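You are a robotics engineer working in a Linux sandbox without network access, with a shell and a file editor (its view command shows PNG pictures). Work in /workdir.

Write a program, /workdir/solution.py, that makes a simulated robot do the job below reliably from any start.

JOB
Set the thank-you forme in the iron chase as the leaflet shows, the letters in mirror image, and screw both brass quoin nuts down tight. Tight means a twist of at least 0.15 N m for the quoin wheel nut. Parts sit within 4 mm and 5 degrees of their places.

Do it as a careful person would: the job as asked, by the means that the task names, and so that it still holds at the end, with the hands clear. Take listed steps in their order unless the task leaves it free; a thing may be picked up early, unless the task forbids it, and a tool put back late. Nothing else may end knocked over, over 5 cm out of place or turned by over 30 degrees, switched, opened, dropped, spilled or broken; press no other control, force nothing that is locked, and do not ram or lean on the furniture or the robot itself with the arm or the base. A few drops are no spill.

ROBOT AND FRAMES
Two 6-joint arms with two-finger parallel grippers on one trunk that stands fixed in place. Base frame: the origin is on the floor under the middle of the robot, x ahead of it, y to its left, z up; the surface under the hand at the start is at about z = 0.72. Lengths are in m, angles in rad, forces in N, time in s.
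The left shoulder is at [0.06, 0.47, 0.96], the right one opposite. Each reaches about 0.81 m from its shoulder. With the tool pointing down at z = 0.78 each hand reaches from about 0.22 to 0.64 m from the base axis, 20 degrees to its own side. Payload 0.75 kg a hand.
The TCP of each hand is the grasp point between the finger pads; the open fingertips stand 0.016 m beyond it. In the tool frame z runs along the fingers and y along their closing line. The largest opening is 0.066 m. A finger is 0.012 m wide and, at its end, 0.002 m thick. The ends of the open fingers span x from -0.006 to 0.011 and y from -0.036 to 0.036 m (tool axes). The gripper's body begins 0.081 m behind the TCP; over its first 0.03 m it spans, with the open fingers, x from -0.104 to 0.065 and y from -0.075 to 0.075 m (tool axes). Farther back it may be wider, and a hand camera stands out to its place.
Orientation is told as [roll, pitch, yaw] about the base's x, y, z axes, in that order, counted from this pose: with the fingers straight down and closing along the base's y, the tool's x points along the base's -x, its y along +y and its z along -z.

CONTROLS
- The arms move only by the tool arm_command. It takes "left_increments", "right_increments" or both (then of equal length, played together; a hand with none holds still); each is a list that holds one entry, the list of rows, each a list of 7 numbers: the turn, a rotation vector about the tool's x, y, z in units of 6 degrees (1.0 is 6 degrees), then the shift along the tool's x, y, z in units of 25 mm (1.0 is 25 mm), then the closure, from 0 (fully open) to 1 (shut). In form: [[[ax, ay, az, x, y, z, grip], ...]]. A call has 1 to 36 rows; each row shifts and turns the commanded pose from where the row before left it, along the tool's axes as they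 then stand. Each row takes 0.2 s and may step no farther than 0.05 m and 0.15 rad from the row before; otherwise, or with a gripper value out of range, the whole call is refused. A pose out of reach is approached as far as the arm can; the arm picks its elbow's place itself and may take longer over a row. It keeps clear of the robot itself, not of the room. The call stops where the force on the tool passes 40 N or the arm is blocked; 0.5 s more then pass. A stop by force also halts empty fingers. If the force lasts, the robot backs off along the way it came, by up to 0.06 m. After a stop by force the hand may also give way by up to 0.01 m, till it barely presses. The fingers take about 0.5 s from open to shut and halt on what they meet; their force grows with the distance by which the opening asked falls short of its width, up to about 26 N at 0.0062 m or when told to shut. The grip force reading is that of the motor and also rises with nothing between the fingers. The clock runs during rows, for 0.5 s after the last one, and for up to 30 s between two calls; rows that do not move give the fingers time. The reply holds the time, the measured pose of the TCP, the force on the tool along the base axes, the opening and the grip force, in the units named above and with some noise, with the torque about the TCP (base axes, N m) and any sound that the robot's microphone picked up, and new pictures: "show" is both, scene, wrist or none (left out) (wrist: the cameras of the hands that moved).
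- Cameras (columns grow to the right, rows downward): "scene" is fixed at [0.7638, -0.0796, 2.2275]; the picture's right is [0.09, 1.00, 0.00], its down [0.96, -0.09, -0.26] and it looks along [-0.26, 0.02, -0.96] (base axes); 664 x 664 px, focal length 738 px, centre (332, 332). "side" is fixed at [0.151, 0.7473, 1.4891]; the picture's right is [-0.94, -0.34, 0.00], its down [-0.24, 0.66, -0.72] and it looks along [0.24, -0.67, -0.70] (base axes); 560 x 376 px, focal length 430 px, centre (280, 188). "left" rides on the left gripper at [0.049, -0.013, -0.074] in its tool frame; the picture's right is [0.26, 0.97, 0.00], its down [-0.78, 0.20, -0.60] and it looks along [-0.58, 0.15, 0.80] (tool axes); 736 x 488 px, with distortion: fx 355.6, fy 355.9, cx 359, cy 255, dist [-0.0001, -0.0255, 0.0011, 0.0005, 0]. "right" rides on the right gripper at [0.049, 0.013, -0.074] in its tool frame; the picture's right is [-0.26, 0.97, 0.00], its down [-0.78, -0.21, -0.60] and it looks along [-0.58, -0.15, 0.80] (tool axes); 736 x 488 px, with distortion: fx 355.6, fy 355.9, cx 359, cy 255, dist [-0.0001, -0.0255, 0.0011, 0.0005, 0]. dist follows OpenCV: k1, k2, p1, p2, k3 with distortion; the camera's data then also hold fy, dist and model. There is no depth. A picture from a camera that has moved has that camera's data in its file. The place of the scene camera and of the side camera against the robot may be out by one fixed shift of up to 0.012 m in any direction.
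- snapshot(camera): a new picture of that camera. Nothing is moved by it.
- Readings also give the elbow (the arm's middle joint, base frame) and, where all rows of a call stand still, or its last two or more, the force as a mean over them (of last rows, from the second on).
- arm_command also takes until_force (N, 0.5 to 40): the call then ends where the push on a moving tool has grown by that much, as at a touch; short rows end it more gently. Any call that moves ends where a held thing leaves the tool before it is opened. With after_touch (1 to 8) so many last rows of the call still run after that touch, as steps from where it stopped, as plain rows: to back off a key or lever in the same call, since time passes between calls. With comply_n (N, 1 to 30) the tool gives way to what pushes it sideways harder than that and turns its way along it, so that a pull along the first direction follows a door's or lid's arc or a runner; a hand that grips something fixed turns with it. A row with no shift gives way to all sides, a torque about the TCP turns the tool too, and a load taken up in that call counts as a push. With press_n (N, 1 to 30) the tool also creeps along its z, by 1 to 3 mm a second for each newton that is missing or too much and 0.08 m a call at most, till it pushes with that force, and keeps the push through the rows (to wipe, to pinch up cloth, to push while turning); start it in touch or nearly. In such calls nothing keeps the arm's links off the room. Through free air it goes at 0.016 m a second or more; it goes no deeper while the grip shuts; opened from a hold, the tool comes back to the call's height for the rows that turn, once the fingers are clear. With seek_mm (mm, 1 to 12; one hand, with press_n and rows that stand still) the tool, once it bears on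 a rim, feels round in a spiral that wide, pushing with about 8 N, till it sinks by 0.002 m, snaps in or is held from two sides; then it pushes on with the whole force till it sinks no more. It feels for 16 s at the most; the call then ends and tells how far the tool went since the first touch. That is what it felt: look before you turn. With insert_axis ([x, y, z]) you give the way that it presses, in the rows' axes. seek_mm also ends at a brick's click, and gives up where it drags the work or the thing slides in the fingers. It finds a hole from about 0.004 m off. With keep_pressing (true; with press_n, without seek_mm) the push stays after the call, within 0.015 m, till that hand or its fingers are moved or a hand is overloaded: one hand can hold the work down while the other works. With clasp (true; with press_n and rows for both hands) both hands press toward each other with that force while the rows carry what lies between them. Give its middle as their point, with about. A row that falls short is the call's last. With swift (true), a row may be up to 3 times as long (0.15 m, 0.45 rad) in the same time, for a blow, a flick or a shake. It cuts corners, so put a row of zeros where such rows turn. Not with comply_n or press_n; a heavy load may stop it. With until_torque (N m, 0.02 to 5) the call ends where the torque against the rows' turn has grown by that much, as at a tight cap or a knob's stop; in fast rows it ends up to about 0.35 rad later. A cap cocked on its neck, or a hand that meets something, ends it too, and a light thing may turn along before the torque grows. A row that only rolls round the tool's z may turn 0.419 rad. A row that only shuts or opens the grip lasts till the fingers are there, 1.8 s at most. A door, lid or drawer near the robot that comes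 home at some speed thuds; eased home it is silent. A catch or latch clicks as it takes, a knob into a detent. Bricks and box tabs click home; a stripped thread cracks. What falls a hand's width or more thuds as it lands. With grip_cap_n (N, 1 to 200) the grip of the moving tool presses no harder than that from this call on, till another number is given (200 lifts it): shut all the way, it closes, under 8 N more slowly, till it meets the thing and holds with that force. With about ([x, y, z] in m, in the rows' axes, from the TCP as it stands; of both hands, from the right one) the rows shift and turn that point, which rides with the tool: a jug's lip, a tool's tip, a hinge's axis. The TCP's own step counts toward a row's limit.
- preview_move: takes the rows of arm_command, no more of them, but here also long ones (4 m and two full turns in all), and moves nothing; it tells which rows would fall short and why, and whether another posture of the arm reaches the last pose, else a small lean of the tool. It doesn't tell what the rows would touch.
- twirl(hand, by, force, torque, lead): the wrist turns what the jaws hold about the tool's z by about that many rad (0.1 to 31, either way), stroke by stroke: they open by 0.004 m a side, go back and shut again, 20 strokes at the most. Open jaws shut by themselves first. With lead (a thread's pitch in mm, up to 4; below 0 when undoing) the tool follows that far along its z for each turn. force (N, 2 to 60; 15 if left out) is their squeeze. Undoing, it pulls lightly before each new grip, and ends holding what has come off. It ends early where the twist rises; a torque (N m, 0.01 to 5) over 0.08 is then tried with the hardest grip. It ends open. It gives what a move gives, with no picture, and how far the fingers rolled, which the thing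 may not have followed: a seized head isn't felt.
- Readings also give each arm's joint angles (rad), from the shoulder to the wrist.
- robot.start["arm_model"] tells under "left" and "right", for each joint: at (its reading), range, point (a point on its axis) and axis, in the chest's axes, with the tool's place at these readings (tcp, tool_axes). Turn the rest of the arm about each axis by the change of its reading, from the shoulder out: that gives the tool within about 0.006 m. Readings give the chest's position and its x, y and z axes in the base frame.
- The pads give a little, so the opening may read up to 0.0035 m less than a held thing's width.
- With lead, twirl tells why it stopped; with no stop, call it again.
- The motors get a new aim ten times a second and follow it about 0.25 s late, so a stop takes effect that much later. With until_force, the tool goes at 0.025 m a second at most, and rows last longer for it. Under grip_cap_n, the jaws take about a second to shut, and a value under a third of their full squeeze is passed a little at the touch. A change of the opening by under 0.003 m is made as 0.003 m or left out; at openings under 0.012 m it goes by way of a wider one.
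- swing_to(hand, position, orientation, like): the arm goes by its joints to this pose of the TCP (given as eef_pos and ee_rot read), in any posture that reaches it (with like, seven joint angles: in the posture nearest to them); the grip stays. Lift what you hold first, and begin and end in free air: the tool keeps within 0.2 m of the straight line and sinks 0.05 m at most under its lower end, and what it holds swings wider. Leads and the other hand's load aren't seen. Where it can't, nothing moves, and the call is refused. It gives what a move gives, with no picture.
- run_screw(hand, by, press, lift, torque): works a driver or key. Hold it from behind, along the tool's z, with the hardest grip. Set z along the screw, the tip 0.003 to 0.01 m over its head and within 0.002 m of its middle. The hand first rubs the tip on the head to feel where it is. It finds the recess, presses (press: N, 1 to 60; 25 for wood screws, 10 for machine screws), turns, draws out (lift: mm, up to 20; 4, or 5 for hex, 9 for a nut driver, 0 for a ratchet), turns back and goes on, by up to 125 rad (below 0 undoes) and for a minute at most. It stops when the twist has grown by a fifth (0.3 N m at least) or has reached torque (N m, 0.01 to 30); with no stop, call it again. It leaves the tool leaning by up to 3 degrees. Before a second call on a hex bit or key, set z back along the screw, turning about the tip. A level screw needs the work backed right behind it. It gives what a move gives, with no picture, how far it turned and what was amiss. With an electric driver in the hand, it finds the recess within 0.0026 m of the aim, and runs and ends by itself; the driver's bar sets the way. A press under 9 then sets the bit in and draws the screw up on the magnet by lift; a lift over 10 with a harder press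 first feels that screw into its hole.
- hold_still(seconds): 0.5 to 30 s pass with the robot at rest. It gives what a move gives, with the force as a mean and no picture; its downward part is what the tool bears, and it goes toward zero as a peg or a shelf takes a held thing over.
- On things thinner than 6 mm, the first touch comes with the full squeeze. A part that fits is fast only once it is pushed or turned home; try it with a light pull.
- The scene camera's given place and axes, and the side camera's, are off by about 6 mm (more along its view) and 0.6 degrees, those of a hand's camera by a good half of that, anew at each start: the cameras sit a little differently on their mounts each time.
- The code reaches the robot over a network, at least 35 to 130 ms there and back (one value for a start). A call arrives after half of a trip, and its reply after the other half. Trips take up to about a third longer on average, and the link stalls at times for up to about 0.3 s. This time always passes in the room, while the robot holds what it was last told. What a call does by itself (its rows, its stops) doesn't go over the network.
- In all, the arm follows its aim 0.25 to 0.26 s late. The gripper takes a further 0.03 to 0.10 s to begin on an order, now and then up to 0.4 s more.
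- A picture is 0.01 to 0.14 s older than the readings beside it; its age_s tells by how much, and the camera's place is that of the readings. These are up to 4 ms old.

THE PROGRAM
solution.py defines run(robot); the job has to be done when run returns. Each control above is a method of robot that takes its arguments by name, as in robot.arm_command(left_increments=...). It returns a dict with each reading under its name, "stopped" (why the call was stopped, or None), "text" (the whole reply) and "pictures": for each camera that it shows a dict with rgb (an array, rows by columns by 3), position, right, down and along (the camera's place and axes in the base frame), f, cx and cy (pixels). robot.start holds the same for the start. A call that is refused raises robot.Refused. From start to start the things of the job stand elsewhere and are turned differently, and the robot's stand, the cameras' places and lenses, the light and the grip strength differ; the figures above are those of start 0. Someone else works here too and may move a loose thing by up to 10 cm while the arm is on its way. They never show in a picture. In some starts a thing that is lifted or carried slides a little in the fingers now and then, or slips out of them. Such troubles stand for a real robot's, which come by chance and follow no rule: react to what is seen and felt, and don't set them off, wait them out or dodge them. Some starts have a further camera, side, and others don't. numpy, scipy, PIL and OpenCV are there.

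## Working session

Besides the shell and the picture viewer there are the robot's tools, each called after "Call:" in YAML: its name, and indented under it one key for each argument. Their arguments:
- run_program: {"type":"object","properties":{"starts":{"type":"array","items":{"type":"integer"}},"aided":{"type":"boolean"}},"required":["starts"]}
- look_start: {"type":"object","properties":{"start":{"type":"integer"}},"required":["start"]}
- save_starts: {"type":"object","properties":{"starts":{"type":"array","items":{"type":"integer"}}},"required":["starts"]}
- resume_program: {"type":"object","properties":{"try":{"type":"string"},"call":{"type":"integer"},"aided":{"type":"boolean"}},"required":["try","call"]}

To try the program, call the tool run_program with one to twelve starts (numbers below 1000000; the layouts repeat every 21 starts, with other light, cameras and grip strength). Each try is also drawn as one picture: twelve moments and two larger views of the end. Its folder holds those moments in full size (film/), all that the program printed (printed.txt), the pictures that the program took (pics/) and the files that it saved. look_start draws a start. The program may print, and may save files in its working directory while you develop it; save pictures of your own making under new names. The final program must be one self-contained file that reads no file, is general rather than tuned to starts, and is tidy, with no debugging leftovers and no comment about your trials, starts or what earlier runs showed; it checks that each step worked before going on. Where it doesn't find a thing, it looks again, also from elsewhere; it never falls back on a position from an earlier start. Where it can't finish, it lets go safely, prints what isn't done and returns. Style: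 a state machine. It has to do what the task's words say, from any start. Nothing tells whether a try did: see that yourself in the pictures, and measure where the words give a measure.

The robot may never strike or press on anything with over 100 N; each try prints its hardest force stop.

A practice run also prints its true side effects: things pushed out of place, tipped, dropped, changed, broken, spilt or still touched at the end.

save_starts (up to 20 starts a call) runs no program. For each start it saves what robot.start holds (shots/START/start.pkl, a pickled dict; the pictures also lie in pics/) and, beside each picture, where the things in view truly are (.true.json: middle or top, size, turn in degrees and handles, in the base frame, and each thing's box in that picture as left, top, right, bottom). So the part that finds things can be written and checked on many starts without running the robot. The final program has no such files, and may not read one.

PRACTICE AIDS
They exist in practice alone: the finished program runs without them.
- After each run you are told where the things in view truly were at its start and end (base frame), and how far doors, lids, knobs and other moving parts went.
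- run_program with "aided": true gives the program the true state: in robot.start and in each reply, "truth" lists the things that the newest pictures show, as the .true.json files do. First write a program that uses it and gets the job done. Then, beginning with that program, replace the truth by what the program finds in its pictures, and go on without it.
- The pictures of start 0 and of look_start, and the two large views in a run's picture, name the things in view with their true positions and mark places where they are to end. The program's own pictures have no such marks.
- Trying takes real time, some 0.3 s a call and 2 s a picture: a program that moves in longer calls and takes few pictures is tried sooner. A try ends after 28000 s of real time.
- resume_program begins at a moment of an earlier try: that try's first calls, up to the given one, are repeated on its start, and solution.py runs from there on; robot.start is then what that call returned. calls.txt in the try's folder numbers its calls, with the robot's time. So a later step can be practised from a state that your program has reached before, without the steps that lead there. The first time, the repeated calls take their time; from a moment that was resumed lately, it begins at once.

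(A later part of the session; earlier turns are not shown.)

```bash
cd /workdir/src; cat 60_parts.py 70_room.py 75_forme.py 85_survey.py
```

```text
# --------------------------------------------------------------- the parts

def mirrored(half):
    return np.r_[half, np.multiply(half, [-1, 1])[::-1]]


def half_turned(half):
    return np.r_[half, np.negative(half)]


def quartered(quarter):
    return mirrored(np.r_[quarter, np.multiply(quarter, [1, -1])[::-1]])


# For each block its width, then its face's outline and holes as seen from above: (right, up), clockwise.
GLYPHS = {
    "T": (25, mirrored([(10.5, 18.7), (10.5, 12.3), (3.2, 12.3), (3.2, -18.7)])),
    "H": (30, quartered([(6.6, 3.2), (6.6, 18.7), (12.9, 18.7)])),
    "A": (32, mirrored([(3.5, 18.6), (14.1, -18.6), (7.3, -18.6), (4.7, -10.3)]), mirrored([(0, 6.5), (3.1, -4.9)])),
    "N": (30, half_turned([(-13.2, 18.5), (-7, 18.5), (-7, -6.6), (6.4, 18.5), (13.2, 18.5)])),
    "K": (27, [(-11.5, 18.6), (-4.8, 18.6), (5.3, 3), (5.3, 18.6), (11.5, 18.6), (11.5, -18.6), (5.3, -18.6), (5.3, -3), (1.9, -3),
               (-4.8, -18.6), (-11.5, -18.6), (-2.3, 3.5)]),
    "Y": (28, mirrored([(0, 6.3), (5.2, 18.7), (12.1, 18.7), (3.2, -2.8), (3.2, -18.7)])),
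    "O": (31, quartered([(0, 18.6), (6.9, 16.8), (12.3, 11.2), (14, 0)]),
          quartered([(0, 12.3), (3.7, 11.2), (6.8, 8.1), (7.5, 0)])),
    "U": (29, mirrored([(0, -12.2), (3.3, -11.3), (5.5, -8.8), (6.3, -5.7), (6.3, 18.7), (12.6, 18.7), (12.6, -6.3), (10.8, -12.3),
                        (6.4, -16.8), (0, -18.6)])),
    "heart": (28, mirrored([(0, 7), (2.7, 9.2), (5.8, 10), (9.4, 9), (11.7, 6.1), (12.1, 2.7), (11, -0.1),
                            (0, -12.9)])),
    "E": (24, [(-10, 18.5), (10, 18.5), (10, -18.5), (-10, -18.5), (-10, -12.2), (3.7, -12.2), (3.7, -3.1), (-8, -3.1),
               (-8, 3.1), (3.7, 3.1), (3.7, 12.2), (-10, 12.2)]),
    "L": (23, [(3.1, 18.6), (9.2, 18.6), (9.2, -18.6), (-9.2, -18.6), (-9.2, -12.5), (3.1, -12.5)]),
}
STENCIL_STEP = 0.5
QUOIN_HOLE = 9.4
NUT_HOLE = 8.4


def stencil_of(*layers):
    """A picture (rows along x) of polygons, each painted with its value over the ones before."""
    half = int(max(length(np.array(polygon)).max() for polygon, _ in layers) / STENCIL_STEP) + 4
    image = np.zeros((2 * half + 1, 2 * half + 1), np.float32)
    for polygon, value in layers:
        cv2.fillPoly(image, [np.round((polygon[:, ::-1] / STENCIL_STEP + half) * 16).astype(np.int32)], value, shift=4)
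    return image


class Kind:
    """A kind of part: its size and edges, and a stencil that is 1 where it has its tint and -1 where it has not.

    A tint is the logarithm of red over green and of green over blue, less the table's; without one, dark counts.
    """

    def __init__(self, name, size, period, rims, tint, stencil, stencil_z, body=()):
        self.name, self.size, self.period, self.rims, self.body = name, size, period, rims, list(body)
        self.tint, self.stencil, self.stencil_z = tint, stencil, stencil_z
        stride = max(2, len(stencil) // 60)
        inner = np.abs(cv2.blur(stencil, (3, 3))) > 0.99
        rows, columns = (axis * stride for axis in np.nonzero(inner[::stride, ::stride]))
        self.spots = np.c_[(np.c_[rows, columns] - len(stencil) // 2) * STENCIL_STEP, np.full(len(rows), stencil_z)]
        self.tinted = stencil[rows, columns] > 0

    def shape(self, eye, whole=False):
        """The edges that show from the eye; whole, also those that need a bare background."""
        outlines = [outline.silhouette(eye, depth) for outline, depth in self.rims + self.body * whole]
        return sum(outlines[1:], outlines[0])

    def kernel(self, yaw, step):
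        """The stencil, turned and coarsened, with weights that sum to 1 on the tint and to -1 off it."""
        middle, half = len(self.stencil) // 2, int(len(self.stencil) * STENCIL_STEP / step / 2) + 1
        warp = cv2.getRotationMatrix2D((middle, middle), np.degrees(yaw), STENCIL_STEP / step) + [0, 0, half - middle]
        kernel = cv2.warpAffine(cv2.blur(self.stencil, (3, 3)), warp, (2 * half + 1, 2 * half + 1))
        on, off = np.maximum(kernel, 0), np.maximum(-kernel, 0)
        return on / on.sum() - off / off.sum()


def block_kind(name, width, face, *holes):
    face, *holes = (np.array(polygon, float)[::-1, ::-1] * [1, -1] for polygon in (face, *holes))
    rims = [(rim(polygon, 23, 2, GREEN), 3) for polygon in [face] + [hole[::-1] for hole in holes]]
    stencil = stencil_of((rectangle(42, width), 1), (face, -1), *((hole, 1) for hole in holes))
    return Kind(name, (42, width, 23), np.pi if name in "HNO" else 2 * np.pi, rims, (0.235, 0.39), stencil, 22,
                [(rim(rectangle(42, width), 20, 2, -YELLOW), 20)])


def bar_kind(name, long, wide, tint, contrast):
    stencil = stencil_of((rectangle(long + 24, wide + 24), -1), (rectangle(long + 8, wide + 8), 0),
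                         (rectangle(long, wide), 1))
    return Kind(name, (long, wide, 14), np.pi, [(rim(rectangle(long, wide), 14, 3, -contrast), 14)], tint, stencil, 7)


BLOCKS = {name: block_kind(name, *glyph) for name, glyph in GLYPHS.items()}
WIDE = bar_kind("wide furniture", 144, 27, (0.145, 0.27), YELLOW)
NARROW = bar_kind("narrow furniture", 150, 16, (0.23, 0.14), RED)
REGLET = bar_kind("reglet", 144, 12, (0.8, 0.05), RED)
QUOIN = Kind("quoin", (176, 26, 14), np.pi,
             [(rim(rectangle(176, 26), 14, 3, BRIGHT, True), 0), (rim(circle(QUOIN_HOLE, 24), 14, 2, BRIGHT), 0)], None,
             stencil_of((circle(24, 16), -1), (circle(13, 16), 0), (circle(8, 16), 1)), 14)
NUT = Kind("nut", (24, 24, 8), 0,
           [(rim(circle(23.6, 32), 8, 3, -YELLOW), 8), (rim(circle(NUT_HOLE, 16), 8, 2, YELLOW), 0)], (0.18, 0.6),
           stencil_of((circle(44, 16), -1), (circle(32, 16), 0), (circle(23, 16), 1), (circle(11, 16), -1)), 7)
KINDS = [*BLOCKS.values(), WIDE, NARROW, REGLET, QUOIN, NUT]


@dataclass(eq=False)
class Thing:
    kind: Kind
    pose: np.ndarray
    score: float = 0.0

    @property
    def box(self):
        return Box(self.pose, self.kind.size)

    def overlaps(self, other):
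        """Whether the two cannot both be where they are taken to be."""
        def reaches(one, two):
            spine = np.outer(np.linspace(-0.5, 0.5, 21), [one.kind.size[0] - one.kind.size[1], 0, 0]) + [0, 0, 4]
            return two.box.distance(moved(one.pose, spine)).min() < one.kind.size[1] / 4
        return reaches(self, other) or reaches(other, self)


class Spotter:
    """Finds the parts that lie on the table or on the chase's bed in one view."""
    STEP = 2.0

    def __init__(self, view, blockers, bed):
        self.view, self.blockers, self.bed = view, blockers, bed
        x, y = np.meshgrid(np.arange(150, 820, 4 * self.STEP), np.arange(-760, 720, 4 * self.STEP), indexing="ij")
        points = np.stack([x, y, np.full_like(x, TABLE + 14)], -1)
        clear = self.clear(points.reshape(-1, 3)).reshape(x.shape)
        middle = clear & (np.abs(y) < 490)
        self.table = np.median(np.log(view.colours(points[middle if middle.sum() > 40 else y == 0]) + 10), 0)
        left, top, wide, high = cv2.boundingRect(clear.astype(np.uint8))
        steps = np.moveaxis(np.mgrid[:4 * high + 1, :4 * wide + 1, :1], 0, -1)[:, :, 0]
        self.points = points[top, left] * [1, 1, 0] + self.STEP * steps
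        self.open = self.clear(self.points.reshape(-1, 3) + [0, 0, TABLE + 14]).reshape(steps.shape[:2])
        self.maps = {}

    def clear(self, points):
        """Whether these points are in view, near enough and seen steeply enough."""
        way = self.view.eye - points
        return self.view.sees(points, self.blockers) & (length(way) < 450) & (way[:, 2] > 0.65 * length(way))

    def shades(self, points):
        """The tints (as complex numbers) and the lightness at these points."""
        red, green, blue = np.moveaxis(np.log(self.view.colours(points) + 10) - self.table, -1, 0)
        return red - green + 1j * (green - blue), green

    def tone(self, kind, points):
        """How far the colours at these points have the kind's tint, from 0 to 1; on a block, 0 is ink."""
        tints, lightness = self.shades(points)
        dark = np.clip(-lightness / 0.8, 0, 1)
        if kind.tint is None:
            return dark
        ratio = tints / complex(*kind.tint)
        tinted = np.minimum(np.abs(ratio), 1) * np.exp(-(np.angle(ratio) / 0.4) ** 2)
        return 0.5 + (tinted - dark * (1 - tinted) ** 0.5) / 2 if kind.name in BLOCKS else tinted

    def candidates(self, kind):
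        """Rough poses at which the kind's stencil fits."""
        if kind.tint not in self.maps:
            tone = self.tone(kind, self.points + [0, 0, TABLE + kind.stencil_z])
            unknown = 0.5 if kind.name in BLOCKS else 0.2
            self.maps[kind.tint] = np.where(self.open, tone, unknown).astype(np.float32)
        tone = self.maps[kind.tint]
        if (tone > 0.7).sum() < 4:
            return []
        yaws = [0.0] if kind in (QUOIN, NUT) else np.arange(0, kind.period - 0.01, np.pi / min(kind.size[0] // 2.3, 45))
        scores = np.array([cv2.filter2D(tone, -1, kind.kernel(yaw, self.STEP)) for yaw in yaws])
        best = scores.max(0)
        peaks = np.argwhere((best == ndimage.maximum_filter(best, 13)) & (best > 0.35))
        return [Thing(kind, level(*self.points[i, j, :2], TABLE, yaws[scores[:, i, j].argmax()]), best[i, j])
                for i, j in peaks]

    def on_bare_table(self, thing):
        ring = moved(thing.pose, rim(rectangle(*np.add(thing.kind.size[:2], 16)), 0, 4, BRIGHT).points)
        tints, lightness = self.shades(ring[self.view.sees(ring, self.blockers + [thing.box])])
        return ((np.abs(tints) < 0.17) & (lightness > -0.9)).sum() / max(len(tints), 1)

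    def check(self, rough):
        """The thing with its edges fitted and a score from 0 to 1 for how well it matches."""
        kind, pose = rough.kind, rough.pose
        if self.bed.distance(origin(pose)[None])[0] < 1:
            pose = raised(pose, BED - origin(pose)[2])
        if kind is QUOIN:
            poses = pose @ turn(2, span(np.pi / 2, 0.015))
            pose = poses[edge_scores(self.view, kind.rims[0][0], poses, 1.5).argmax()]
        spread = [3 if kind is QUOIN else kind.size[0] / 12, 3, 0, 0, 0, 0.08 if kind.period else 0]
        found = fit_pose([self.view], kind.shape, pose, spread, (7, 5, 4), self.blockers)
        thing, spots = Thing(kind, found.pose), moved(found.pose, kind.spots)
        clear, tone = self.clear(spots), self.tone(kind, spots)
        on, off = clear & kind.tinted, clear & ~kind.tinted
        in_view = self.clear(moved(found.pose, kind.rims[0][0].points)).mean()
        if min(in_view, on.sum() / kind.tinted.sum()) > (0.55 if kind.size[0] > 100 else 0.85) and off.any():
            thing.score = ((tone[on].mean() - tone[off].mean()) * found.share * (0.6 + 0.4 * in_view)
                           * min(1, self.on_bare_table(thing) / 0.7))
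        return thing

    def misses(self, thing):
        """Whether the thing's place is in full view and the thing is not there."""
        return self.clear(thing.box.surface(15)).all() and self.check(thing).score < 0.1

    def things(self, least=0.35):
        rough = [thing for kind in KINDS for thing in self.candidates(kind)]
        rough = [thing for thing in rough if not any(
            other.kind.tint == thing.kind.tint and other.score > thing.score + 0.12
            and length(origin(other.pose - thing.pose)) < 25 for other in rough)]
        kept = []
        for thing in sorted(map(self.check, rough), key=lambda thing: -thing.score):
            if thing.score > least and not any(thing.overlaps(other) for other in kept):
                kept.append(thing)
        return kept
# ------------------------------------------------- the room and ways through it

TABLE_TOP = Box(shift(500, 0, TABLE - 50), (2000, 2000, 50))
STAND = [Box(shift(-20, 0, TABLE), (400, 1400, 82))] + [Box(shift(x, y, TABLE), (150, 150, 300))
                                                       for x, y, _ in SHOULDERS.values()]


def clearance(points, boxes, most=40.0):
    """The least distance of each set of points (last but one axis) from the boxes, up to most."""
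    least = np.full(points.shape[:-2], float(most))
    middles = (points.min(-2) + points.max(-2)) / 2
    radii = length(points.max(-2) - middles)
    for box in boxes:
        near = box.distance(middles.reshape(-1, 3)).reshape(radii.shape) - radii < least
        if near.any():
            least[near] = np.minimum(least[near], box.distance(points[near]).min(-1))
    return least


class Room:
    """What is known to stand on the table."""

    def __init__(self):
        self.chase = None
        self.leaflet = leaflet_box(shift(560, 0, TABLE), 1600)
        self.loose = []
        self.placed = {}
        self.taken = []

    def walls(self):
        thick = (OUTSIDE[0] - INSIDE[0]) / 2
        x, y = (np.array(INSIDE) + thick) / 2
        return ([Box(self.chase @ shift(side * x, 0, 0), (thick, OUTSIDE[1], WALL)) for side in (1, -1)]
                + [Box(self.chase @ shift(0, side * y, 0), (OUTSIDE[0], thick, WALL)) for side in (1, -1)])

    def studs(self):
        return [Box(self.chase @ shift(*stud, 0), STUD) for stud in STUDS]

    def bed(self):
        return Box(raised(self.chase, TABLE - BED), (*PLATE, BED - TABLE))

    def boxes(self, *left_out):
        return [thing.box for thing in self.loose + list(self.placed.values()) if thing not in left_out]

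    def obstacles(self, *left_out):
        return STAND + [self.leaflet] + ([] if self.chase is None else self.walls() + self.studs()) + self.boxes(*left_out)

    def forget(self, thing):
        self.loose = [other for other in self.loose if other is not thing]
        self.placed = {slot: other for slot, other in self.placed.items() if other is not thing}

    def spot(self, view):
        """Brings the loose things up to date with a view; gives its spotter and what it found."""
        spotter = Spotter(view, self.obstacles(*self.loose), self.bed())
        found = [new for new in spotter.things() if not any(
            old.kind is not new.kind and old.score > new.score + 0.1 and old.overlaps(new) for old in self.loose)]
        self.loose = found + [old for old in self.loose
                              if not any(old.overlaps(new) for new in found) and not spotter.misses(old)]
        return spotter, found

    def route(self, arm, end):
        """The lowest clear way to a pose: up, across and down."""
        points = np.concatenate([finger_points(max(arm.opening, arm.asked_opening), (0, 15, 35)), BODY_POINTS])
        if arm.load:
            points = np.concatenate([points, Box(arm.in_hand, arm.load.kind.size).surface(12)])
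        boxes = self.obstacles(arm.load) + [TABLE_TOP]
        start, best = arm.pose, None
        heights = tip_of(start)[2], tip_of(end)[2]
        detours = sorted(itertools.product(range(0, 260, 12), (0, -50, 50, -120)), key=lambda way: way[0] + abs(way[1]) / 3)
        for rise, bulge in detours:
            first, last = (raised(pose, max(0, min(heights) + rise - z)) for pose, z in zip((start, end), heights))
            across = sweep(arm.side, first, last, np.linspace(0, 1, 40), bulge)
            if arm.slack(across)[1:-1].min() < min(0.01, arm.slack(start)):
                continue
            wanted = np.minimum(10, 3 + 0.25 * np.minimum(*(length(origin(across - pose)) for pose in (start, end))))
            spare = (clearance(moved(across, points), boxes, 12) - wanted).min()
            if best is None or spare > best[0] + 0.5:
                best = spare, first, last, bulge
            if spare >= 0:
                break
        if best is None:
            raise Setback("no way to the pose")
        _, first, last, bulge = best
        legs = [sweep(arm.side, first, last, eased(first, last, 22 if arm.load else 30), bulge)]
        if origin(first - start)[2] > 1:
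            legs.insert(0, straight(start, first, eased(start, first, 20)))
        if origin(last - end)[2] > 1:
            legs.append(straight(last, end, eased(last, end, 20)))
        return np.concatenate(legs)

    def viewpoint(self, arm, sights, distance, facing=None, slant=0.0):
        """A pose from which the arm's camera has these points in clear view, from about that slant.

        Facing tells how far the hand is turned from pointing away from its shoulder; left out, it turns little.
        """
        target = sights.mean(0)
        away = np.arctan2(*(target - SHOULDERS[arm.side])[1::-1])
        turns = span(2.4, 0.3) if facing is None else facing + span(0.25, 0.25)
        yaw, lean, roll, far = grid(away + turns, span(0.9, 0.1), span(0.6, 0.15), [1.0, 1.2, 1.5])
        poses = hand_pose(0, 0, 0, yaw, lean, roll)
        camera = poses @ arm.mount
        ray = camera[:, :3, :3] @ [0, -0.34, 0.94]
        poses[:, :3, 3] += target - ray * (distance * far)[:, None] - origin(camera)
        cost = (np.arccos(-ray[:, 2]) - slant) ** 2 + 0.3 * roll ** 2 + 0.5 * (far - 1)
        cost += 0.02 * wrap(yaw - heading(arm.pose)) ** 2 * (facing is None)
        poses, cost = (values[arm.slack(poses) > 0.08] for values in (poses, cost))
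        cost += 1 - arm.blank.sees(moved(inverse(poses), sights)).mean(1)
        points = np.concatenate([finger_points(FULL_OPENING, (0, 35)), BODY_POINTS])
        for pose in poses[np.argsort(cost)[:300]]:
            placed = moved(pose, points)
            if placed[:, 2].min() > TABLE + 45 and clearance(placed[None], self.obstacles())[0] > 18:
                return pose
        return None
# --------------------------------------------------------------- the forme

@dataclass(eq=False)
class Slot:
    """A part's place in the chase's frame, with the forme pushed into the far left corner, and the gap it may keep."""
    kind: Kind
    pose: np.ndarray
    play: float = 1.5
    setbacks: int = 0


def forme():
    """The slots in the leaflet's order."""
    far, left = np.array(INSIDE) / 2
    side_x, x = far - NARROW.size[0] / 2, far
    slots = [Slot(NARROW, shift(side_x, left - NARROW.size[1] / 2, 0))]
    rows = [[WIDE], [BLOCKS[name] for name in "KNAHT"], [REGLET], [BLOCKS[name] for name in ("heart", *"UOY", "heart")],
            [WIDE]]
    for row in rows:
        y = left - NARROW.size[1]
        for kind in row:
            upright = kind.name in BLOCKS
            deep, wide = kind.size[:2] if upright else kind.size[1::-1]
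            slots.append(Slot(kind, level(x - deep / 2, y - wide / 2, 0, 0 if upright else np.pi / 2)))
            y -= wide
        x -= deep
    slots.append(Slot(NARROW, shift(side_x, y - NARROW.size[1] / 2, 0)))
    for slot in (slots[0], slots[-2], slots[-1]):
        slot.play = 0.7
    slots += [Slot(QUOIN, level(*stud, 0, yaw)) for stud, yaw in zip(STUDS, (np.pi / 2, 0))]
    return slots + [Slot(NUT, shift(*stud, WALL)) for stud in STUDS]
# ---------------------------------------------------------- searching the table

class Coverage:
    """The spots on the table that the arms can reach, and which of them a search has yet to see."""
    DISTANCES = (290, 215, 250)
    FACINGS = (0.0, 1.2, -1.2)
    SLIVER = 11

    def __init__(self, near, left_out):
        x, y = grid(np.arange(235, 800, 30), span(690, 30))
        spots = np.c_[x, y, np.full_like(y, TABLE + 14)]
        reach = np.min([length((spots - shoulder)[:, :2]) for shoulder in SHOULDERS.values()], 0)
        self.spots = spots[(reach < 730) & (clearance(spots[:, None], left_out) > 30)]
        self.neighbours = length(self.spots[:, None] - self.spots) < 125
        self.unseen = np.ones(len(self.spots), bool)
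        self.near, self.round = near, 0

    def next_spots(self, side):
        """A patch of unseen spots: a large one, near the place of interest and on this arm's side of the table."""
        gains = self.gains()
        costs = (length(self.spots - self.near) / 120 - np.sqrt(gains) / 2 + 10 * (gains < self.SLIVER)
                 + 3 * (self.spots[:, 1] * SHOULDERS[side][1] < 0))
        first = np.where(self.unseen, costs, np.inf).argmin()
        best = np.where(self.neighbours[first], gains - length(self.spots - self.spots[first]) / 30, -np.inf).argmax()
        patch = self.spots[self.neighbours[best] & self.unseen]
        self.unseen &= length(self.spots - self.spots[first]) > 35
        return patch

    def tick_off(self, spotter):
        around = [spotter.clear(self.spots + offset) for offset in np.c_[circle(44, 4), np.zeros(4)]]
        self.unseen &= ~np.all(around, 0)

    def gains(self):
        """How many unseen spots lie round each spot."""
        return (self.neighbours & self.unseen).sum(1)

    def roughly_done(self):
        return not (self.gains()[self.unseen] >= self.SLIVER).any()

    def next_round(self):
        self.unseen[:] = True
        self.round += 1
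        return self.round < len(self.DISTANCES)
```

```bash
cd /workdir/src; cat 80_plans.py; cat ../dev/hook.py ../dev/opt.py ../dev/mock.py
```

```text
# ---------------------------------------------------------------- planning

RELEASE = 3.5
APPROACH = 12.0
LOW_FINGERS = (0, 3, 6, 9, 13, 17, 22)
GAPS = np.array([3, 5, 7, 9, 12, 16, 21, 27, 36, 48, 62, 80.0])
PUSH_ROOM = 16.5
STAGING_COST = 5.0
BETWEEN_ARMS = (280, 0)
NUT_START = 1.0
NUT_OPENING = 35.0


@dataclass
class Grips:
    """Poses of the hand in a part's frame, with the width between the fingers and a cost for each."""
    poses: np.ndarray
    widths: np.ndarray
    costs: np.ndarray

    def __getitem__(self, keep):
        return Grips(self.poses[keep], self.widths[keep], self.costs[keep])

    def clearance(self, parts, extra, boxes):
        """How far the hand, so much wider open, stays from the boxes with each grip on a part at its pose."""
        hands, least = parts @ self.poses, np.zeros(len(self.poses))
        for width in np.unique(self.widths):
            these = self.widths == width
            least[these] = clearance(moved(hands[these], finger_points(width + extra, LOW_FINGERS)), boxes, 6)
        return np.minimum(least, clearance(moved(hands, BODY_POINTS), boxes + [TABLE_TOP], 14) - 8)


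def grips_for(kind):
    long, wide, _ = kind.size
    if kind is NUT:
        offsets, heights, yaws = [0], [1.5], np.arange(12) * np.pi / 6
    elif kind is QUOIN:
        offsets, heights, yaws = [0], [6.5], [0, np.pi]
    elif kind.name in BLOCKS:
        offsets, heights, yaws = [0], [8, 12], np.arange(4) * np.pi / 2
    else:
        offsets, heights, yaws = np.array([-1, -0.8, -0.4, 0, 0.4, 0.8, 1]) * (long / 2 - 8), [5, 7], [0, np.pi]
    offset, height, yaw, lean = grid(offsets, heights, yaws, span(0.66, 0.11))
    ahead = 4 * np.tan(lean)
    lowest = np.maximum(height, (heights[0] if kind is QUOIN else 1.5) + 5 * np.abs(np.sin(lean)))
    poses = hand_pose(offset + ahead * np.cos(yaw), ahead * np.sin(yaw), lowest, yaw, lean)
    costs = 10 * lean ** 2 + (offset / 38) ** 2 + 0.3 * (height - heights[0]) + (0.3 + 8 * lean ** 2) * (lean < 0)
    return Grips(poses, np.where(np.abs(np.sin(yaw)) > 0.9, long, wide), costs)


def twins(thing):
    """The poses in which the thing looks as it does."""
    return [thing.pose, thing.pose @ turn(2, np.pi)] if thing.kind.period == np.pi else [thing.pose]


def set_downs(room, slot, thing):
    """Where a part may be let go on its way into a slot, with a cost for each pose.

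    Type and furniture go down a little way off, to leave room for the fingers, and are pushed home afterwards.
    """
    goal = room.chase @ slot.pose
    if slot.kind is QUOIN:
        return raised(goal, 8.5)[None], np.zeros(1)
    if slot.kind is NUT:
        return goal @ shift(0, 0, 5) @ turn(2, np.arange(18) * np.pi / 9), np.zeros(18)
    x, y, yaw = grid(GAPS, GAPS, span(0.06 if slot.kind.size[0] > 100 else 0, 0.03))
    poses = shift(-x, -y, 0) @ slot.pose @ turn(2, yaw)
    points = moved(poses, Box(np.eye(4), slot.kind.size).surface(4))
    low, high = points.min(1)[:, :2], moved(slot.pose, Box(np.eye(4), slot.kind.size).surface(50)).max(0)[:2]
    usable = (low + np.array(INSIDE) / 2 > PUSH_ROOM - 100 * np.abs(yaw)[:, None]).all(1)
    for stud in STUDS:
        passing = moved(shift(-x, -y, 0) @ slot.pose, Box(np.eye(4), slot.kind.size).surface(50)).min(1)[:, :2]
        usable &= ~((passing < np.add(stud, 5)) & (high > np.subtract(stud, 5))).all(1)
    spare = clearance(moved(room.chase, points), room.obstacles(thing), 5)
    usable &= spare > 1.8
    costs = 0.08 * (x + y) + 0.0007 * (x ** 2 + y ** 2) + 10 * np.abs(yaw) + 0.6 * np.maximum(0, 3.5 - spare) ** 2
    return (room.chase @ poses)[usable], costs[usable]


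def placing_costs(room, arms, slot, thing, grips, margin=JOINT_MARGIN):
    """The set-downs, and what it costs each arm (first axis) to reach each (second) with each grip (third)."""
    poses, costs = set_downs(room, slot, thing)
    turns = turn(2, -np.linspace(0, NUT_START, 6 if slot.kind is NUT else 1))
    strains = np.max([[arm.strain((poses @ turned)[:, None] @ grips.poses, margin) for arm in arms] for turned in turns], 0)
    total, others = np.full(strains.shape, np.inf), room.obstacles(thing)
    for index in np.argsort(costs):
        worth = (costs[index] + strains[:, index] < total.min(1)).any(0)
        if worth.any():
            spare = grips[worth].clearance(poses[index], RELEASE, others)
            cost = np.where(spare > 0.2, costs[index] + 0.4 * np.maximum(0, 2.5 - spare) ** 2, np.inf)
            total[:, index, worth] = cost + strains[:, index, worth]
    return poses, total


def staging_spots(room, thing, period):
    """Free poses on the table between the arms, turned by up to period, with a cost for each."""
    x, y, yaw = grid(np.arange(215, 440, 16), span(280, 20), np.arange(0, max(period, 0.1) - 0.01, np.pi / 8))
    poses = level(x, y, TABLE, yaw)
    boxes = room.obstacles(thing) + room.taken + [room.bed()]
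    spare = clearance(moved(poses, Box(np.eye(4), thing.kind.size).surface(12)), boxes, 35)
    return poses[spare > 12], ((35 - spare) / 15)[spare > 12] ** 2


@dataclass
class Transfer:
    """One arm's pick of a thing at a pose, and where it is taken: to a set-down, or to a staging spot for another pick.

    A thing that is too far off for the grip is taken with the hand rocked over, which tips it into the fingers.
    """
    arm: Arm
    pose: np.ndarray
    rock: np.ndarray
    grip: np.ndarray
    width: float
    target: np.ndarray
    staged: bool


def plan_transfer(room, arms, slot, thing):
    grips, others = grips_for(thing.kind), room.obstacles(thing)
    poses, placing = placing_costs(room, arms, slot, thing, grips)
    spots, spot_costs = staging_spots(room, thing, thing.kind.period)
    onward = 60 + length(origin(spots)[:, :2] - BETWEEN_ARMS) / 20
    at_spots = [arm.strain(spots[:, None] @ grips.poses) for arm in arms]
    for strains, costs in zip(at_spots, placing.min(1, initial=np.inf) + grips.costs):
        onward = np.minimum(onward, (strains + costs).min(1))
    best = np.inf, None
    for angle, pose, (index, arm) in itertools.product((0, 0.1, -0.1, 0.2, -0.2, 0.3, -0.3), twins(thing), enumerate(arms)):
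        rock = shift(0, 0, thing.kind.size[1] * abs(angle) / 4) @ turn(0, angle)
        picking = grips.costs + arm.strain(pose @ rock @ grips.poses) + 20 * abs(angle)
        if picking.min() >= best[0]:
            continue
        spare = grips.clearance(pose @ rock, APPROACH, others)
        picking = np.where(spare > 0.5, picking + 0.1 * (6 - spare) ** 2, np.inf)
        ways = [(spots, at_spots[index] + (spot_costs + onward + STAGING_COST)[:, None] + picking, True),
                (poses, placing[index] + picking, False)]
        for targets, costs, staged in ways[:1 if angle else 2]:
            for target, grip in zip(*np.unravel_index(np.argsort(costs, axis=None)[:40], costs.shape)):
                if costs[target, grip] < best[0] and (
                        not staged or grips[[grip]].clearance(targets[target], APPROACH, others)[0] > 2):
                    best = costs[target, grip], Transfer(arm, pose, rock, grips.poses[grip], grips.widths[grip],
                                                         targets[target], staged)
    if best[1] is None:
        raise Setback("no way to take it")
    return best[1]


def plan_delivery(room, slot, plan, lay_aside):
    """The plan, fitted to the grip that the hand really has. Where that won't do, the load goes to a staging spot."""
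    arm, thing = plan.arm, plan.arm.load
    grip = inverse(arm.in_hand)
    if not (plan.staged or lay_aside):
        held = Grips(grip[None], np.array([plan.width]), np.zeros(1))
        poses, costs = placing_costs(room, [arm], slot, thing, held, JOINT_MARGIN / 3)
        if costs.min(initial=np.inf) < np.inf:
            return replace(plan, target=poses[costs.argmin()])
    spots, costs = staging_spots(room, thing, 2 * np.pi)
    if plan.staged:
        costs += length(origin(spots - plan.target)) + 50 * np.abs(wrap(heading(spots) - heading(plan.target)))
    costs += length(origin(spots)[:, :2] - BETWEEN_ARMS) / 50 + arm.strain(spots @ grip, JOINT_MARGIN / 3)
    if costs.min(initial=np.inf) == np.inf:
        raise Setback("no room to lay it down")
    return replace(plan, target=spots[costs.argmin()], staged=True)


@dataclass
class Push:
    arm: Arm
    opening: float
    start: np.ndarray
    end: np.ndarray
    outcome: np.ndarray


def gaps_to(chase, thing, goal):
    """How far the thing's corners, at most, are short of their places along the chase's two axes."""
    corners = Box(np.eye(4), thing.kind.size).surface(500)
    pose = min(twins(thing), key=lambda twin: abs(wrap(heading(twin) - heading(goal))))
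    return ((moved(goal, corners) - moved(pose, corners)) @ chase[:3, :2]).max(0)


def plan_push(room, arms, thing, goal, axis, beyond):
    """A stroke of the fingertips that drives a thing along an axis of the chase, towards its goal and so far beyond."""
    way = room.chase @ turn(2, axis * np.pi / 2)
    corners, home = (moved(inverse(way) @ pose, Box(np.eye(4), thing.kind.size).surface(50)) for pose in (thing.pose, goal))
    face, middle, top = corners[:, 0].min(), corners[:, 1].mean(), min(thing.kind.size[2], 20)
    breadth, best = np.ptp(home[:, 1]), (np.inf, None)
    for opening in [0] + [opening for opening in (16, 56) if opening < breadth - 22]:
        spin, lean, roll, low, run_up, aside = grid(np.arange(0, 4, 2 if opening else 1) * np.pi / 2, span(0.72, 0.12),
                                                    span(0.6, 0.1), [4, 7.5], [5, 2.5], span(20 * (opening > 30), 20))
        hands = turn(0, roll) @ turn(1, -lean) @ turn(2, spin) @ DOWN @ shift(*-TIP)
        points = moved(hands, finger_points(opening, np.arange(0, 26, 1.5)))
        rise = low - points[..., 2].min(1)
        ahead = np.where(points[..., 2] + rise[:, None] < top, points[..., 0], -99)
        front = ahead.max(1)
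        touching = ahead > front[:, None] - 0.6
        sides = [end_of(np.where(touching, points[..., 1], np.nan), axis=1) for end_of in (np.nanmin, np.nanmax)]
        spread = np.minimum(sides[1] - sides[0], breadth)
        overhang = front - points[:, ahead.shape[1] // 2 * np.array([[0], [1]]) + np.arange(10), 0].max((1, 2))
        stop = np.minimum(home[:, 0].min(), face + 14 + 2 * spread)
        start, arrive = (way @ shift(x - front, middle + aside - (sides[0] + sides[1]) / 2, rise) @ hands
                         for x in (face - run_up, stop))
        end = way @ shift(beyond * (stop == home[:, 0].min()), 0, 0) @ inverse(way) @ arrive
        costs = (5 * (lean ** 2 + roll ** 2) + 6 * (overhang / (top - low)) ** 2 - np.sqrt(spread) / 2 + 0.2 * low
                 - 0.5 * run_up + 0.05 * np.abs(aside) + np.where((opening > 0) & (spread < opening), np.inf, 0))
        fingers, others = finger_points(opening, LOW_FINGERS), room.obstacles(thing)
        for arm in arms:
            strained = costs + (arm.strain(start) + arm.strain(end)) / 2
            usable = strained < best[0]
            if not usable.any():
                continue
            first, last = start[usable], arrive[usable]
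            spare = np.minimum.reduce([clearance(moved(first, fingers), others, 5)] + [
                clearance(moved(hand, fingers), others, 3) + 2.5 for hand in ((first + last) / 2, last)] + [
                clearance(moved(hand, BODY_POINTS), others + [TABLE_TOP], 14) - 8 for hand in (first, last)])
            total = np.where(spare > 0.8, strained[usable] + 0.25 * np.maximum(0, 3.5 - spare) ** 2, np.inf)
            total += 1.5 * arm.parked + 0.1 * wrap(heading(first) - heading(arm.pose)) ** 2
            if total.min() < best[0]:
                pick = total.argmin()
                outcome = shift(*way[:3, 0] * (stop[usable][pick] - corners[:, 0].min())) @ thing.pose
                best = total[pick], Push(arm, opening, first[pick], end[usable][pick], outcome)
    return best[1]


def plan_stroke(room, arms, nut, seat):
    """An arm and its poses along a long clockwise turn about a nut's stud, leaning as little as need be."""
    yaws, options = -np.arange(0, 4 * np.pi, 0.13), []
    fingers, others = finger_points(NUT_OPENING, LOW_FINGERS), room.obstacles(nut)
    for arm, lean in itertools.product(arms, np.arange(0, 0.75, 0.05)):
        hands = seat @ turn(2, yaws) @ hand_pose(4 * np.tan(lean), 0, 2.5 + 5 * np.sin(lean), 0, lean)
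        strains = arm.strain(hands)
        usable = ((strains < 1.2) & (clearance(moved(hands, fingers), others, 3) > 1.5)
                  & (clearance(moved(hands, BODY_POINTS), others + [TABLE_TOP], 10) > 8))
        usable[1:] &= np.abs(np.diff(arm.joints_for(hands), axis=0)).max(1) < 0.3
        runs, count = ndimage.label(usable)
        if count:
            run = np.flatnonzero(runs == np.bincount(runs)[1:].argmax() + 1)
            run = run[max(0, len(run) // 2 - 15):][:30]
            options.append((15 / len(run) + 4 * lean + strains[run].mean() / 2, arm, hands[run]))
    if not options:
        raise Setback("no way to turn the nut")
    return min(options, key=lambda option: option[0])[1:]
import pickle, time, traceback, io, zlib, base64
np.set_printoptions(precision=1, suppress=True, linewidth=200)


class Recorder:
    """Development aid: keeps every reply so that a try can be replayed."""
    def __init__(self, robot):
        self.robot, self.start, self.Refused = robot, robot.start, robot.Refused
        self.file = open('calls.pkl', 'wb'); self.n = 0; self.truth = {}; self.last = robot.start
        self.keep('start', {}, robot.start)
    def keep(self, name, args, reply):
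        r = dict(reply) if isinstance(reply, dict) else reply
        if isinstance(r, dict) and 'time_s' in r: self.last = reply
        if isinstance(r, dict) and name != 'start':
            for l in r.get('text', '').split('\n'):
                if l and l != 'taken' and not l.startswith(('left', 'right', 'time', 'chest', 'truth')): log('   >> #%d' % self.n, l[:200])
        if isinstance(r, dict) and r.get('pictures'):
            r['pictures'] = {k: dict(p, rgb=cv2.imencode('.png', p['rgb'])[1]) for k, p in r['pictures'].items()}
        pickle.dump((name, args, r), self.file); self.file.flush()
    def __getattr__(self, name):
        def call(**args):
            self.n += 1
            try: reply = getattr(self.robot, name)(**args)
            except self.Refused as e:
                self.keep(name, args, str(e)); raise
            self.keep(name, args, reply)
            return reply
        return call


def freeze(job, extra=None):
    class P(pickle.Pickler):
        def persistent_id(s, o):
            if o is job.robot: return 'robot'
            if isinstance(o, Kind): return o.name
            if isinstance(o, np.ndarray) and o.ndim == 3 and o.shape[0] > 300 and o.shape[2] == 3: return 'none'
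            if isinstance(o, Calibration): return 'none'
            if isinstance(o, type) and globals().get(o.__name__) is o: return 'class ' + o.__name__
    f = io.BytesIO(); P(f).dump(({k: v for k, v in vars(job).items() if not callable(v)}, extra)); return zlib.compress(f.getvalue())


def thaw(blob, robot):
    class U(pickle.Unpickler):
        def persistent_load(s, k):
            if k.startswith('class '): return globals()[k[6:]]
            return robot if k == 'robot' else None if k == 'none' else [x for x in KINDS if x.name == k][0]
    d, extra = U(io.BytesIO(zlib.decompress(blob))).load(); job = Job(robot); vars(job).update(d); return job, extra


LOG = None
def log(*a):
    if LOG: print(*a, file=LOG, flush=True)
def xyw(P): return '%.1f %.1f %.1f %.1fd' % (*origin(P), np.degrees(heading(P)))
def tilt_of(P): return round(float(np.degrees(np.arccos(min(1, abs(P[2, 2]))))))


def instrument(job):
    rb = job.robot; G = globals(); states = open('states.pkl', 'wb')
    def truth_of(thing):
        best = None
        for t in rb.last.get('truth') or []:
            c = np.array(t['centre']) * 1000; d = c - origin(thing @ shift(0, 0, 7))
            if best is None or length(d[:2]) < length(best[0][:2]): best = d, t
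        return '' if best is None or length(best[0][:2]) > 15 else ' true-fit %s z%.1f %.1fd' % (best[0][:2], best[1]['foot_top_z'][0] * 1000 - origin(thing)[2], wrap(best[1]['yaw'] - np.degrees(heading(thing)), 90))
    def wrapf(name, after):
        f = G[name]
        def g(*a, **k):
            r = f(*a, **k); after(r, *a, **k); return r
        G[name] = g
    wrapf('find_near', lambda r, v, t, *a: log('   #%d near' % rb.n, t.kind.name, 'sh %.2f n %d' % (r.share, r.matched), 'moved', untwist(inverse(t.pose) @ r.pose) * [1, 1, 1, 57, 57, 57], 'doubt', r.doubt[:3], truth_of(r.pose)))
    wrapf('find_in_hand', lambda r, v, a: log('   #%d in hand sh %.2f n %d' % (rb.n, r.share, r.matched), r.values * [1, 1, 1, 57, 57, 57], 'open %.1f' % a.opening, truth_of(r.pose)))
    wrapf('plan_transfer', lambda p, *a: log('   plan', p.arm.side, 'tilt', tilt_of(p.grip), 'tip', tip_of(p.grip), 'w', p.width, 'rock %d' % tilt_of(p.rock) * (tilt_of(p.rock) > 0), 'staged' if p.staged else 'gap %s' % origin(job.goal - p.target)[:2], xyw(p.target)))
    wrapf('plan_push', lambda p, room, arms, t, goal, axis, *a: log('   push axis', axis, 'gaps', gaps_to(room.chase, t, goal), *(['NONE'] if p is None else [p.arm.side, 'tilt', tilt_of(p.start), 'open', p.opening, 'stroke %.1f' % length(origin(p.end - p.start))])))
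    def wrapm(cls, name, after, before=lambda *a, **k: None):
        f = getattr(cls, name)
        def g(*a, **k):
            b = before(*a, **k); r = f(*a, **k); after(b, r, *a, **k); return r
        setattr(cls, name, g)
    wrapm(Arm, 'settle', lambda b, r, a, T, *x: log('     settle %.1f -> %.1f in %d' % (b[0], a.miss(T), rb.n - b[1])), lambda a, T, *x: (a.miss(T), rb.n))
    F = lambda a: np.array(a.reply[a.side + '_contact_force'])
    wrapm(Arm, 'follow', lambda b, r, a, T, *x, **k: k.get('free', True) or log('     #%d contact miss' % rb.n, tip_of(a.pose) - tip_of(T[-1]), 'F', F(a), 'tq %.2f' % a.torque, 'op %.1f' % a.opening, 'q3 %.2f' % a.joints[2]))
    wrapf('find_on_stud', lambda r, v, seat: log('   #%d on stud' % rb.n, origin(inverse(seat) @ r.pose), 'sh %.2f n %d' % (r.share, r.matched)))
    wrapf('plan_stroke', lambda r, *a: job.strokes or log('   stroke', r[0].side, len(r[1]), 'tilt', tilt_of(r[1][0])))
    wrapf('plan_delivery', lambda p, room, slot, old, aside: np.allclose(p.target, old.target) or log('   delivery', 'staged' if p.staged else 'gap %s' % origin(job.goal - p.target)[:2], xyw(p.target)))
    wrapm(Job, 'align', lambda b, r, j, v: log('     align', tip_of(j.arm.pose) - b), lambda j, v: tip_of(j.arm.pose))
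    wrapm(Room, 'spot', lambda b, r, *a: log('   #%d spot' % rb.n, ' '.join('%s:%.2f' % (t.kind.name[:3], t.score) for t in r[1])))
    step = job.step
    def logged(state):
        log('#%d t%.0f cpu%.0f %s %s' % (rb.n, rb.last['time_s'], time.process_time(), state.__name__, job.slot.kind.name if job.to_do else ''))
        pickle.dump((rb.n, state.__name__, freeze(job)), states); states.flush()
        return step(state)
    job.step = logged


def run(robot):
    global LOG
    LOG = open('log.txt', 'w'); robot = Recorder(robot); G = globals(); real = print
    G['print'] = lambda *a, **k: (real(*a, **k), k or real('!! #%d' % robot.n, *a, file=LOG, flush=True))
    if 'RESUME' in G:
        job, first = thaw(base64.b64decode(RESUME[1]), robot)[0], RESUME[0]
        if 'before' in G: before(job)
    else:
        job, first = Job(robot), 'prepare'
        if 'SLOTS' in G: job.to_do = [job.to_do[i] for i in SLOTS]
    instrument(job)
    try:
        state = getattr(job, first)
        while state: state = job.step(state)
        print('to do', len(job.to_do))
        pickle.dump((robot.n, 'end', freeze(job)), open('states.pkl', 'ab'))
        if 'after' in G: after(job)
    except Exception:
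        traceback.print_exc(); log(traceback.format_exc())
SLOTS=[15,16,17,18]
"""Crude stand-in for the robot: catches exceptions and logic slips only."""
import sys,os,json,glob,pickle
sys.path.insert(0,'/workdir/dev')
from fake import *
from common import load
COL={'wide furniture':(190,165,125),'narrow furniture':(92,70,61),'reglet':(170,70,66),'quoin':(170,170,172),'nut':(175,145,75)}
class Mock:
    class Refused(Exception): pass
    def __init__(s,i,seed=0,slip=0):
        s.st=load(i); s.rs=np.random.default_rng(seed); v=View(s.st['pictures']['scene']); s.slip=slip
        s.room=Room(); s.room.chase=find_chase(v)[0]@level(4,-3,0,.01); s.leaf=find_leaflet(v)[0]; s.room.leaflet=leaflet_box(s.leaf)
        T=json.load(open(glob.glob(f'/workdir/shots/{i}/pics/*scene.true.json')[0])); T=T if isinstance(T,list) else [x for x in T.values() if isinstance(x,list)][0]
        s.things=s.room.loose=true_things(T)
        need=[x.kind for x in forme()]+[BLOCKS['E'],BLOCKS['L']]
        for t in s.things: need.remove(t.kind)
        for k in need:
            while True:
                t=Thing(k,level(s.rs.uniform(260,620),s.rs.uniform(-600,600),TABLE,s.rs.uniform(-3,3)))
                if clearance(t.box.surface(8)[None],s.room.obstacles()+[s.room.bed()])[0]>25: s.things.append(t); break
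        h=Holder(); h.start=s.st; s.A={k:Arm(h,k) for k in SHOULDERS}; s.t=0
        for a in s.A.values(): a.errors[:6]=s.rs.normal(size=6)*[.01,.004,.004,.03,.03,.03]; a.held=None; a.cmd=a.reading; a.noise=0
        s.start=s.reply(list(SHOULDERS))
    def draw(s,a):
        p=dict(s.st['pictures'][a.side]); v=View(p,a.pose@a.mount); K=2; im=np.full((488*K,736*K,3),128,np.uint8)
        def poly(P,c):
            P=np.concatenate([np.linspace(x,y,6)[:-1] for x,y in zip(P,np.roll(P,-1,0))])
            if ((P-v.eye)@v.pose[:3,2]).min()>15: cv2.fillPoly(im,[np.round(((v.project(P)+.5)*K-.5)*4).astype(np.int32)],c,shift=2)
        def prism(T,C,z0,z1,c):
            lo,hi=(moved(T,np.c_[C,np.full(len(C),z)]) for z in (z0,z1))
            for i in range(len(C)): poly(np.array([lo[i-1],lo[i],hi[i],hi[i-1]]),tuple(int(x*.75) for x in c))
            poly(hi,c)
        prism(s.room.bed().pose,rectangle(*PLATE),0,6,(150,150,150)); items=[]
        for w in s.room.walls(): items.append((w,lambda w=w:prism(w.pose,rectangle(*w.size[:2]),0,14,(55,55,58))))
        for w in s.room.studs(): items.append((Box(raised(w.pose,14),(8,8,8)),lambda w=w:prism(w.pose,circle(8,10),14,22,(200,200,200))))
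        def part(t):
            k=t.kind; flat=lambda C,z,c:poly(moved(t.pose,np.c_[C,np.full(len(C),z)]),c)
            if k.name in BLOCKS:
                prism(t.pose,rectangle(*k.size[:2]),0,20,(170,132,86)); f,*hs=(np.array(q,float)[::-1,::-1]*[1,-1] for q in GLYPHS[k.name][1:])
                prism(t.pose,f,20,23,(110,30,35) if k.name=='heart' else (45,40,38)); [flat(h,23,(170,132,86)) for h in hs]
            else:
                prism(t.pose,circle(24,20) if k is NUT else rectangle(*k.size[:2]),0,k.size[2],COL[k.name])
                if k in (NUT,QUOIN): flat(circle(9,16),k.size[2],(40,40,40))
        items+=[(t.box,lambda t=t:part(t)) for t in s.things]
        for b,f in sorted(items,key=lambda x:(round(origin(x[0].pose)[2]+x[0].size[2])//4,-x[0].distance(v.eye[None])[0])): f()
        for h in finger_hulls(a.opening): cv2.fillConvexPoly(im,cv2.convexHull(np.round(v.project(moved(a.pose,h))*K).astype(np.int32)),(20,20,20))
        p['rgb']=np.clip(cv2.resize(im,(736,488),interpolation=cv2.INTER_AREA)+s.rs.normal(0,1,(488,736,1)),0,255).astype(np.uint8); return p
    def reply(s,show=()):
        r=dict(time_s=s.t,stopped=None,text='',pictures={k:s.draw(s.A[k]) for k in show})
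        for k,a in s.A.items():
            P=forward(k,a.joints); r.update({k+'_eef_pos':origin(P)/1000,k+'_ee_rot':Rotation.from_matrix((P@DOWN)[:3,:3]).as_euler('xyz'),k+'_grip_width':a.opening/1000,k+'_contact_force':[0,0,3],k+'_ft_torque':[0,0,getattr(a,'tq',0)],k+'_joint angles':[0]*7})
        if show: r['truth']=[dict(name=t.kind.name,centre=origin(t.pose@shift(0,0,7))/1000,foot_top_z=[origin(t.pose)[2]/1000],yaw=np.degrees(heading(t.pose))) for t in s.things]
        return r
    def snapshot(s,camera): return dict(pictures={'scene':s.st['pictures']['scene']})
    def drop(s,a):
        t=a.held; a.held=None; inside=(np.abs(moved(inverse(s.room.chase),origin(t.pose)[None])[0,:2])<110).all()
        t.pose=level(*origin(t.pose)[:2],(BED if inside else TABLE),heading(t.pose))
    def shove(s,t,d,depth=0):
        old=t.pose; t.pose=shift(*d,0)@t.pose; P=t.box.surface(3)+[0,0,1]; P=P[P[:,2]<origin(t.pose)[2]+5]
        ok=clearance(P[None],s.room.walls())[0]>-.1
        for o in s.things:
            if ok and o is not t and length(origin(o.pose-t.pose))<130 and o.box.distance(P).min()<-.3 and o.box.distance(P-[*d,0]).min()>o.box.distance(P).min()+.1: ok=depth<6 and s.shove(o,d,depth+1)
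        if not ok:
            e=wrap(heading(old)-heading(s.room.chase),np.pi/2); t.pose=shift(*d*(abs(e)>.003)*.6,0)@old@turn(2,-np.clip(e,-.006,.006))
        return ok
    def row(s,a,g):
        q=backward(a.side,a.cmd); d=q-a.lead(q,0)-a.joints; fr=a.lead(q,1)-a.lead(q,0); step=np.sign(d)*np.maximum(np.abs(d)-fr,0)
        tip=tip_of(a.pose); a.joints=a.joints+step+(step!=0)*s.rs.normal(size=6)*.0008; move=tip_of(a.pose)-tip; want=66*(1-g)
        a.tq=0
        if a.held and a.held.kind is NUT:
            t=a.held; loc=origin(inverse(s.room.chase)@a.pose@a.rel); st=min(STUDS,key=lambda x:length(loc[:2]-x))
            if not hasattr(t,'h') and length(loc[:2]-st)<2 and loc[2]<22.5: t.h=8.; t.st=st
            if hasattr(t,'h'):
                t.h=max(0,t.h-step[5]*1.25/6.28); t.pose=s.room.chase@shift(*t.st,14+t.h); a.tq=.4*(t.h==0)
                if want>a.opening+2.5: a.held=None; a.opening=want
                elif move[2]>1.5 and abs(step[5])<.02: a.joints=a.joints-step
                return
        if a.held:
            a.held.pose=a.pose@a.rel
            if want>a.opening+2.5 or (s.rs.random()<s.slip and length(move)>8): s.drop(a); a.opening=want
            return
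        for t in s.things:
            if length(origin(t.pose)-tip)>130: continue
            rel=inverse(a.pose)@t.pose; w=24 if t.kind is NUT else np.abs(rel[1,:2])@t.kind.size[:2]
            if want<w-4<a.opening and t.box.distance(tip_of(a.pose)[None])[0]<0 and abs(rel[1,3])<9:
                rel=rel@turn(0,-np.arctan2(rel[1,2],-np.sign(rel[1,1])*-abs(rel[1,1]))*0); rel[1,3]=0; a.held,a.rel,a.opening=t,rel,w-1.5; t.pose=a.pose@rel; return
            if length(move[:2])>.2 and (origin(t.pose)-tip)[:2]@move[:2]>0:
                for _ in range(12):
                    if t.box.distance(moved(a.pose,finger_points(a.opening))).min()>0 or not s.shove(t,s.room.chase[:2,np.abs(move[:2]).argmax()]*np.sign(move[np.abs(move[:2]).argmax()])*.5): break
        a.opening=want
    def arm_command(s,show=None,**k):
        sides=[x for x in SHOULDERS if x+'_increments' in k]
        for x in sides:
            a=s.A[x]; rows=k[x+'_increments'][0]; assert 1<=len(rows)<=36
            for row in rows:
                assert length(np.array(row[:3]))*ROW_TURN<.15 and length(np.array(row[3:6]))*25<50 and 0<=row[6]<=1
                a.cmd=a.cmd@twist(np.r_[np.array(row[3:6])*25,np.array(row[:3])*ROW_TURN]); s.row(a,row[6]); s.t+=.2
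        s.t+=.6; return s.reply(sides if show else ())
    def swing_to(s,hand,position,orientation,like=None):
        a=s.A[hand]; a.cmd=frame(Rotation.from_euler('xyz',orientation).as_matrix()@DOWN[:3,:3],np.array(position)*1000); s.row(a,1-a.opening/66 if not a.held else 1); return s.reply()
    def hold_still(s,seconds): return s.reply()
if __name__=='__main__':
    i=int(sys.argv[1]); d=f'/workdir/tmp/mock{i}'; os.makedirs(d,exist_ok=True); os.chdir(d)
    G={'__name__':'builtins'}; exec(compile(open('/workdir/solution.py').read(),'/workdir/solution.py','exec'),G)
    m=Mock(i,slip=float(sys.argv[2]) if len(sys.argv)>2 else 0); G['run'](m)
    print('sim time',round(m.t),[ (sl.kind.name[:3],round(min(length(origin(t.pose-m.room.chase@sl.pose)) for t in m.things if t.kind is sl.kind),1)) for sl in forme()])
```

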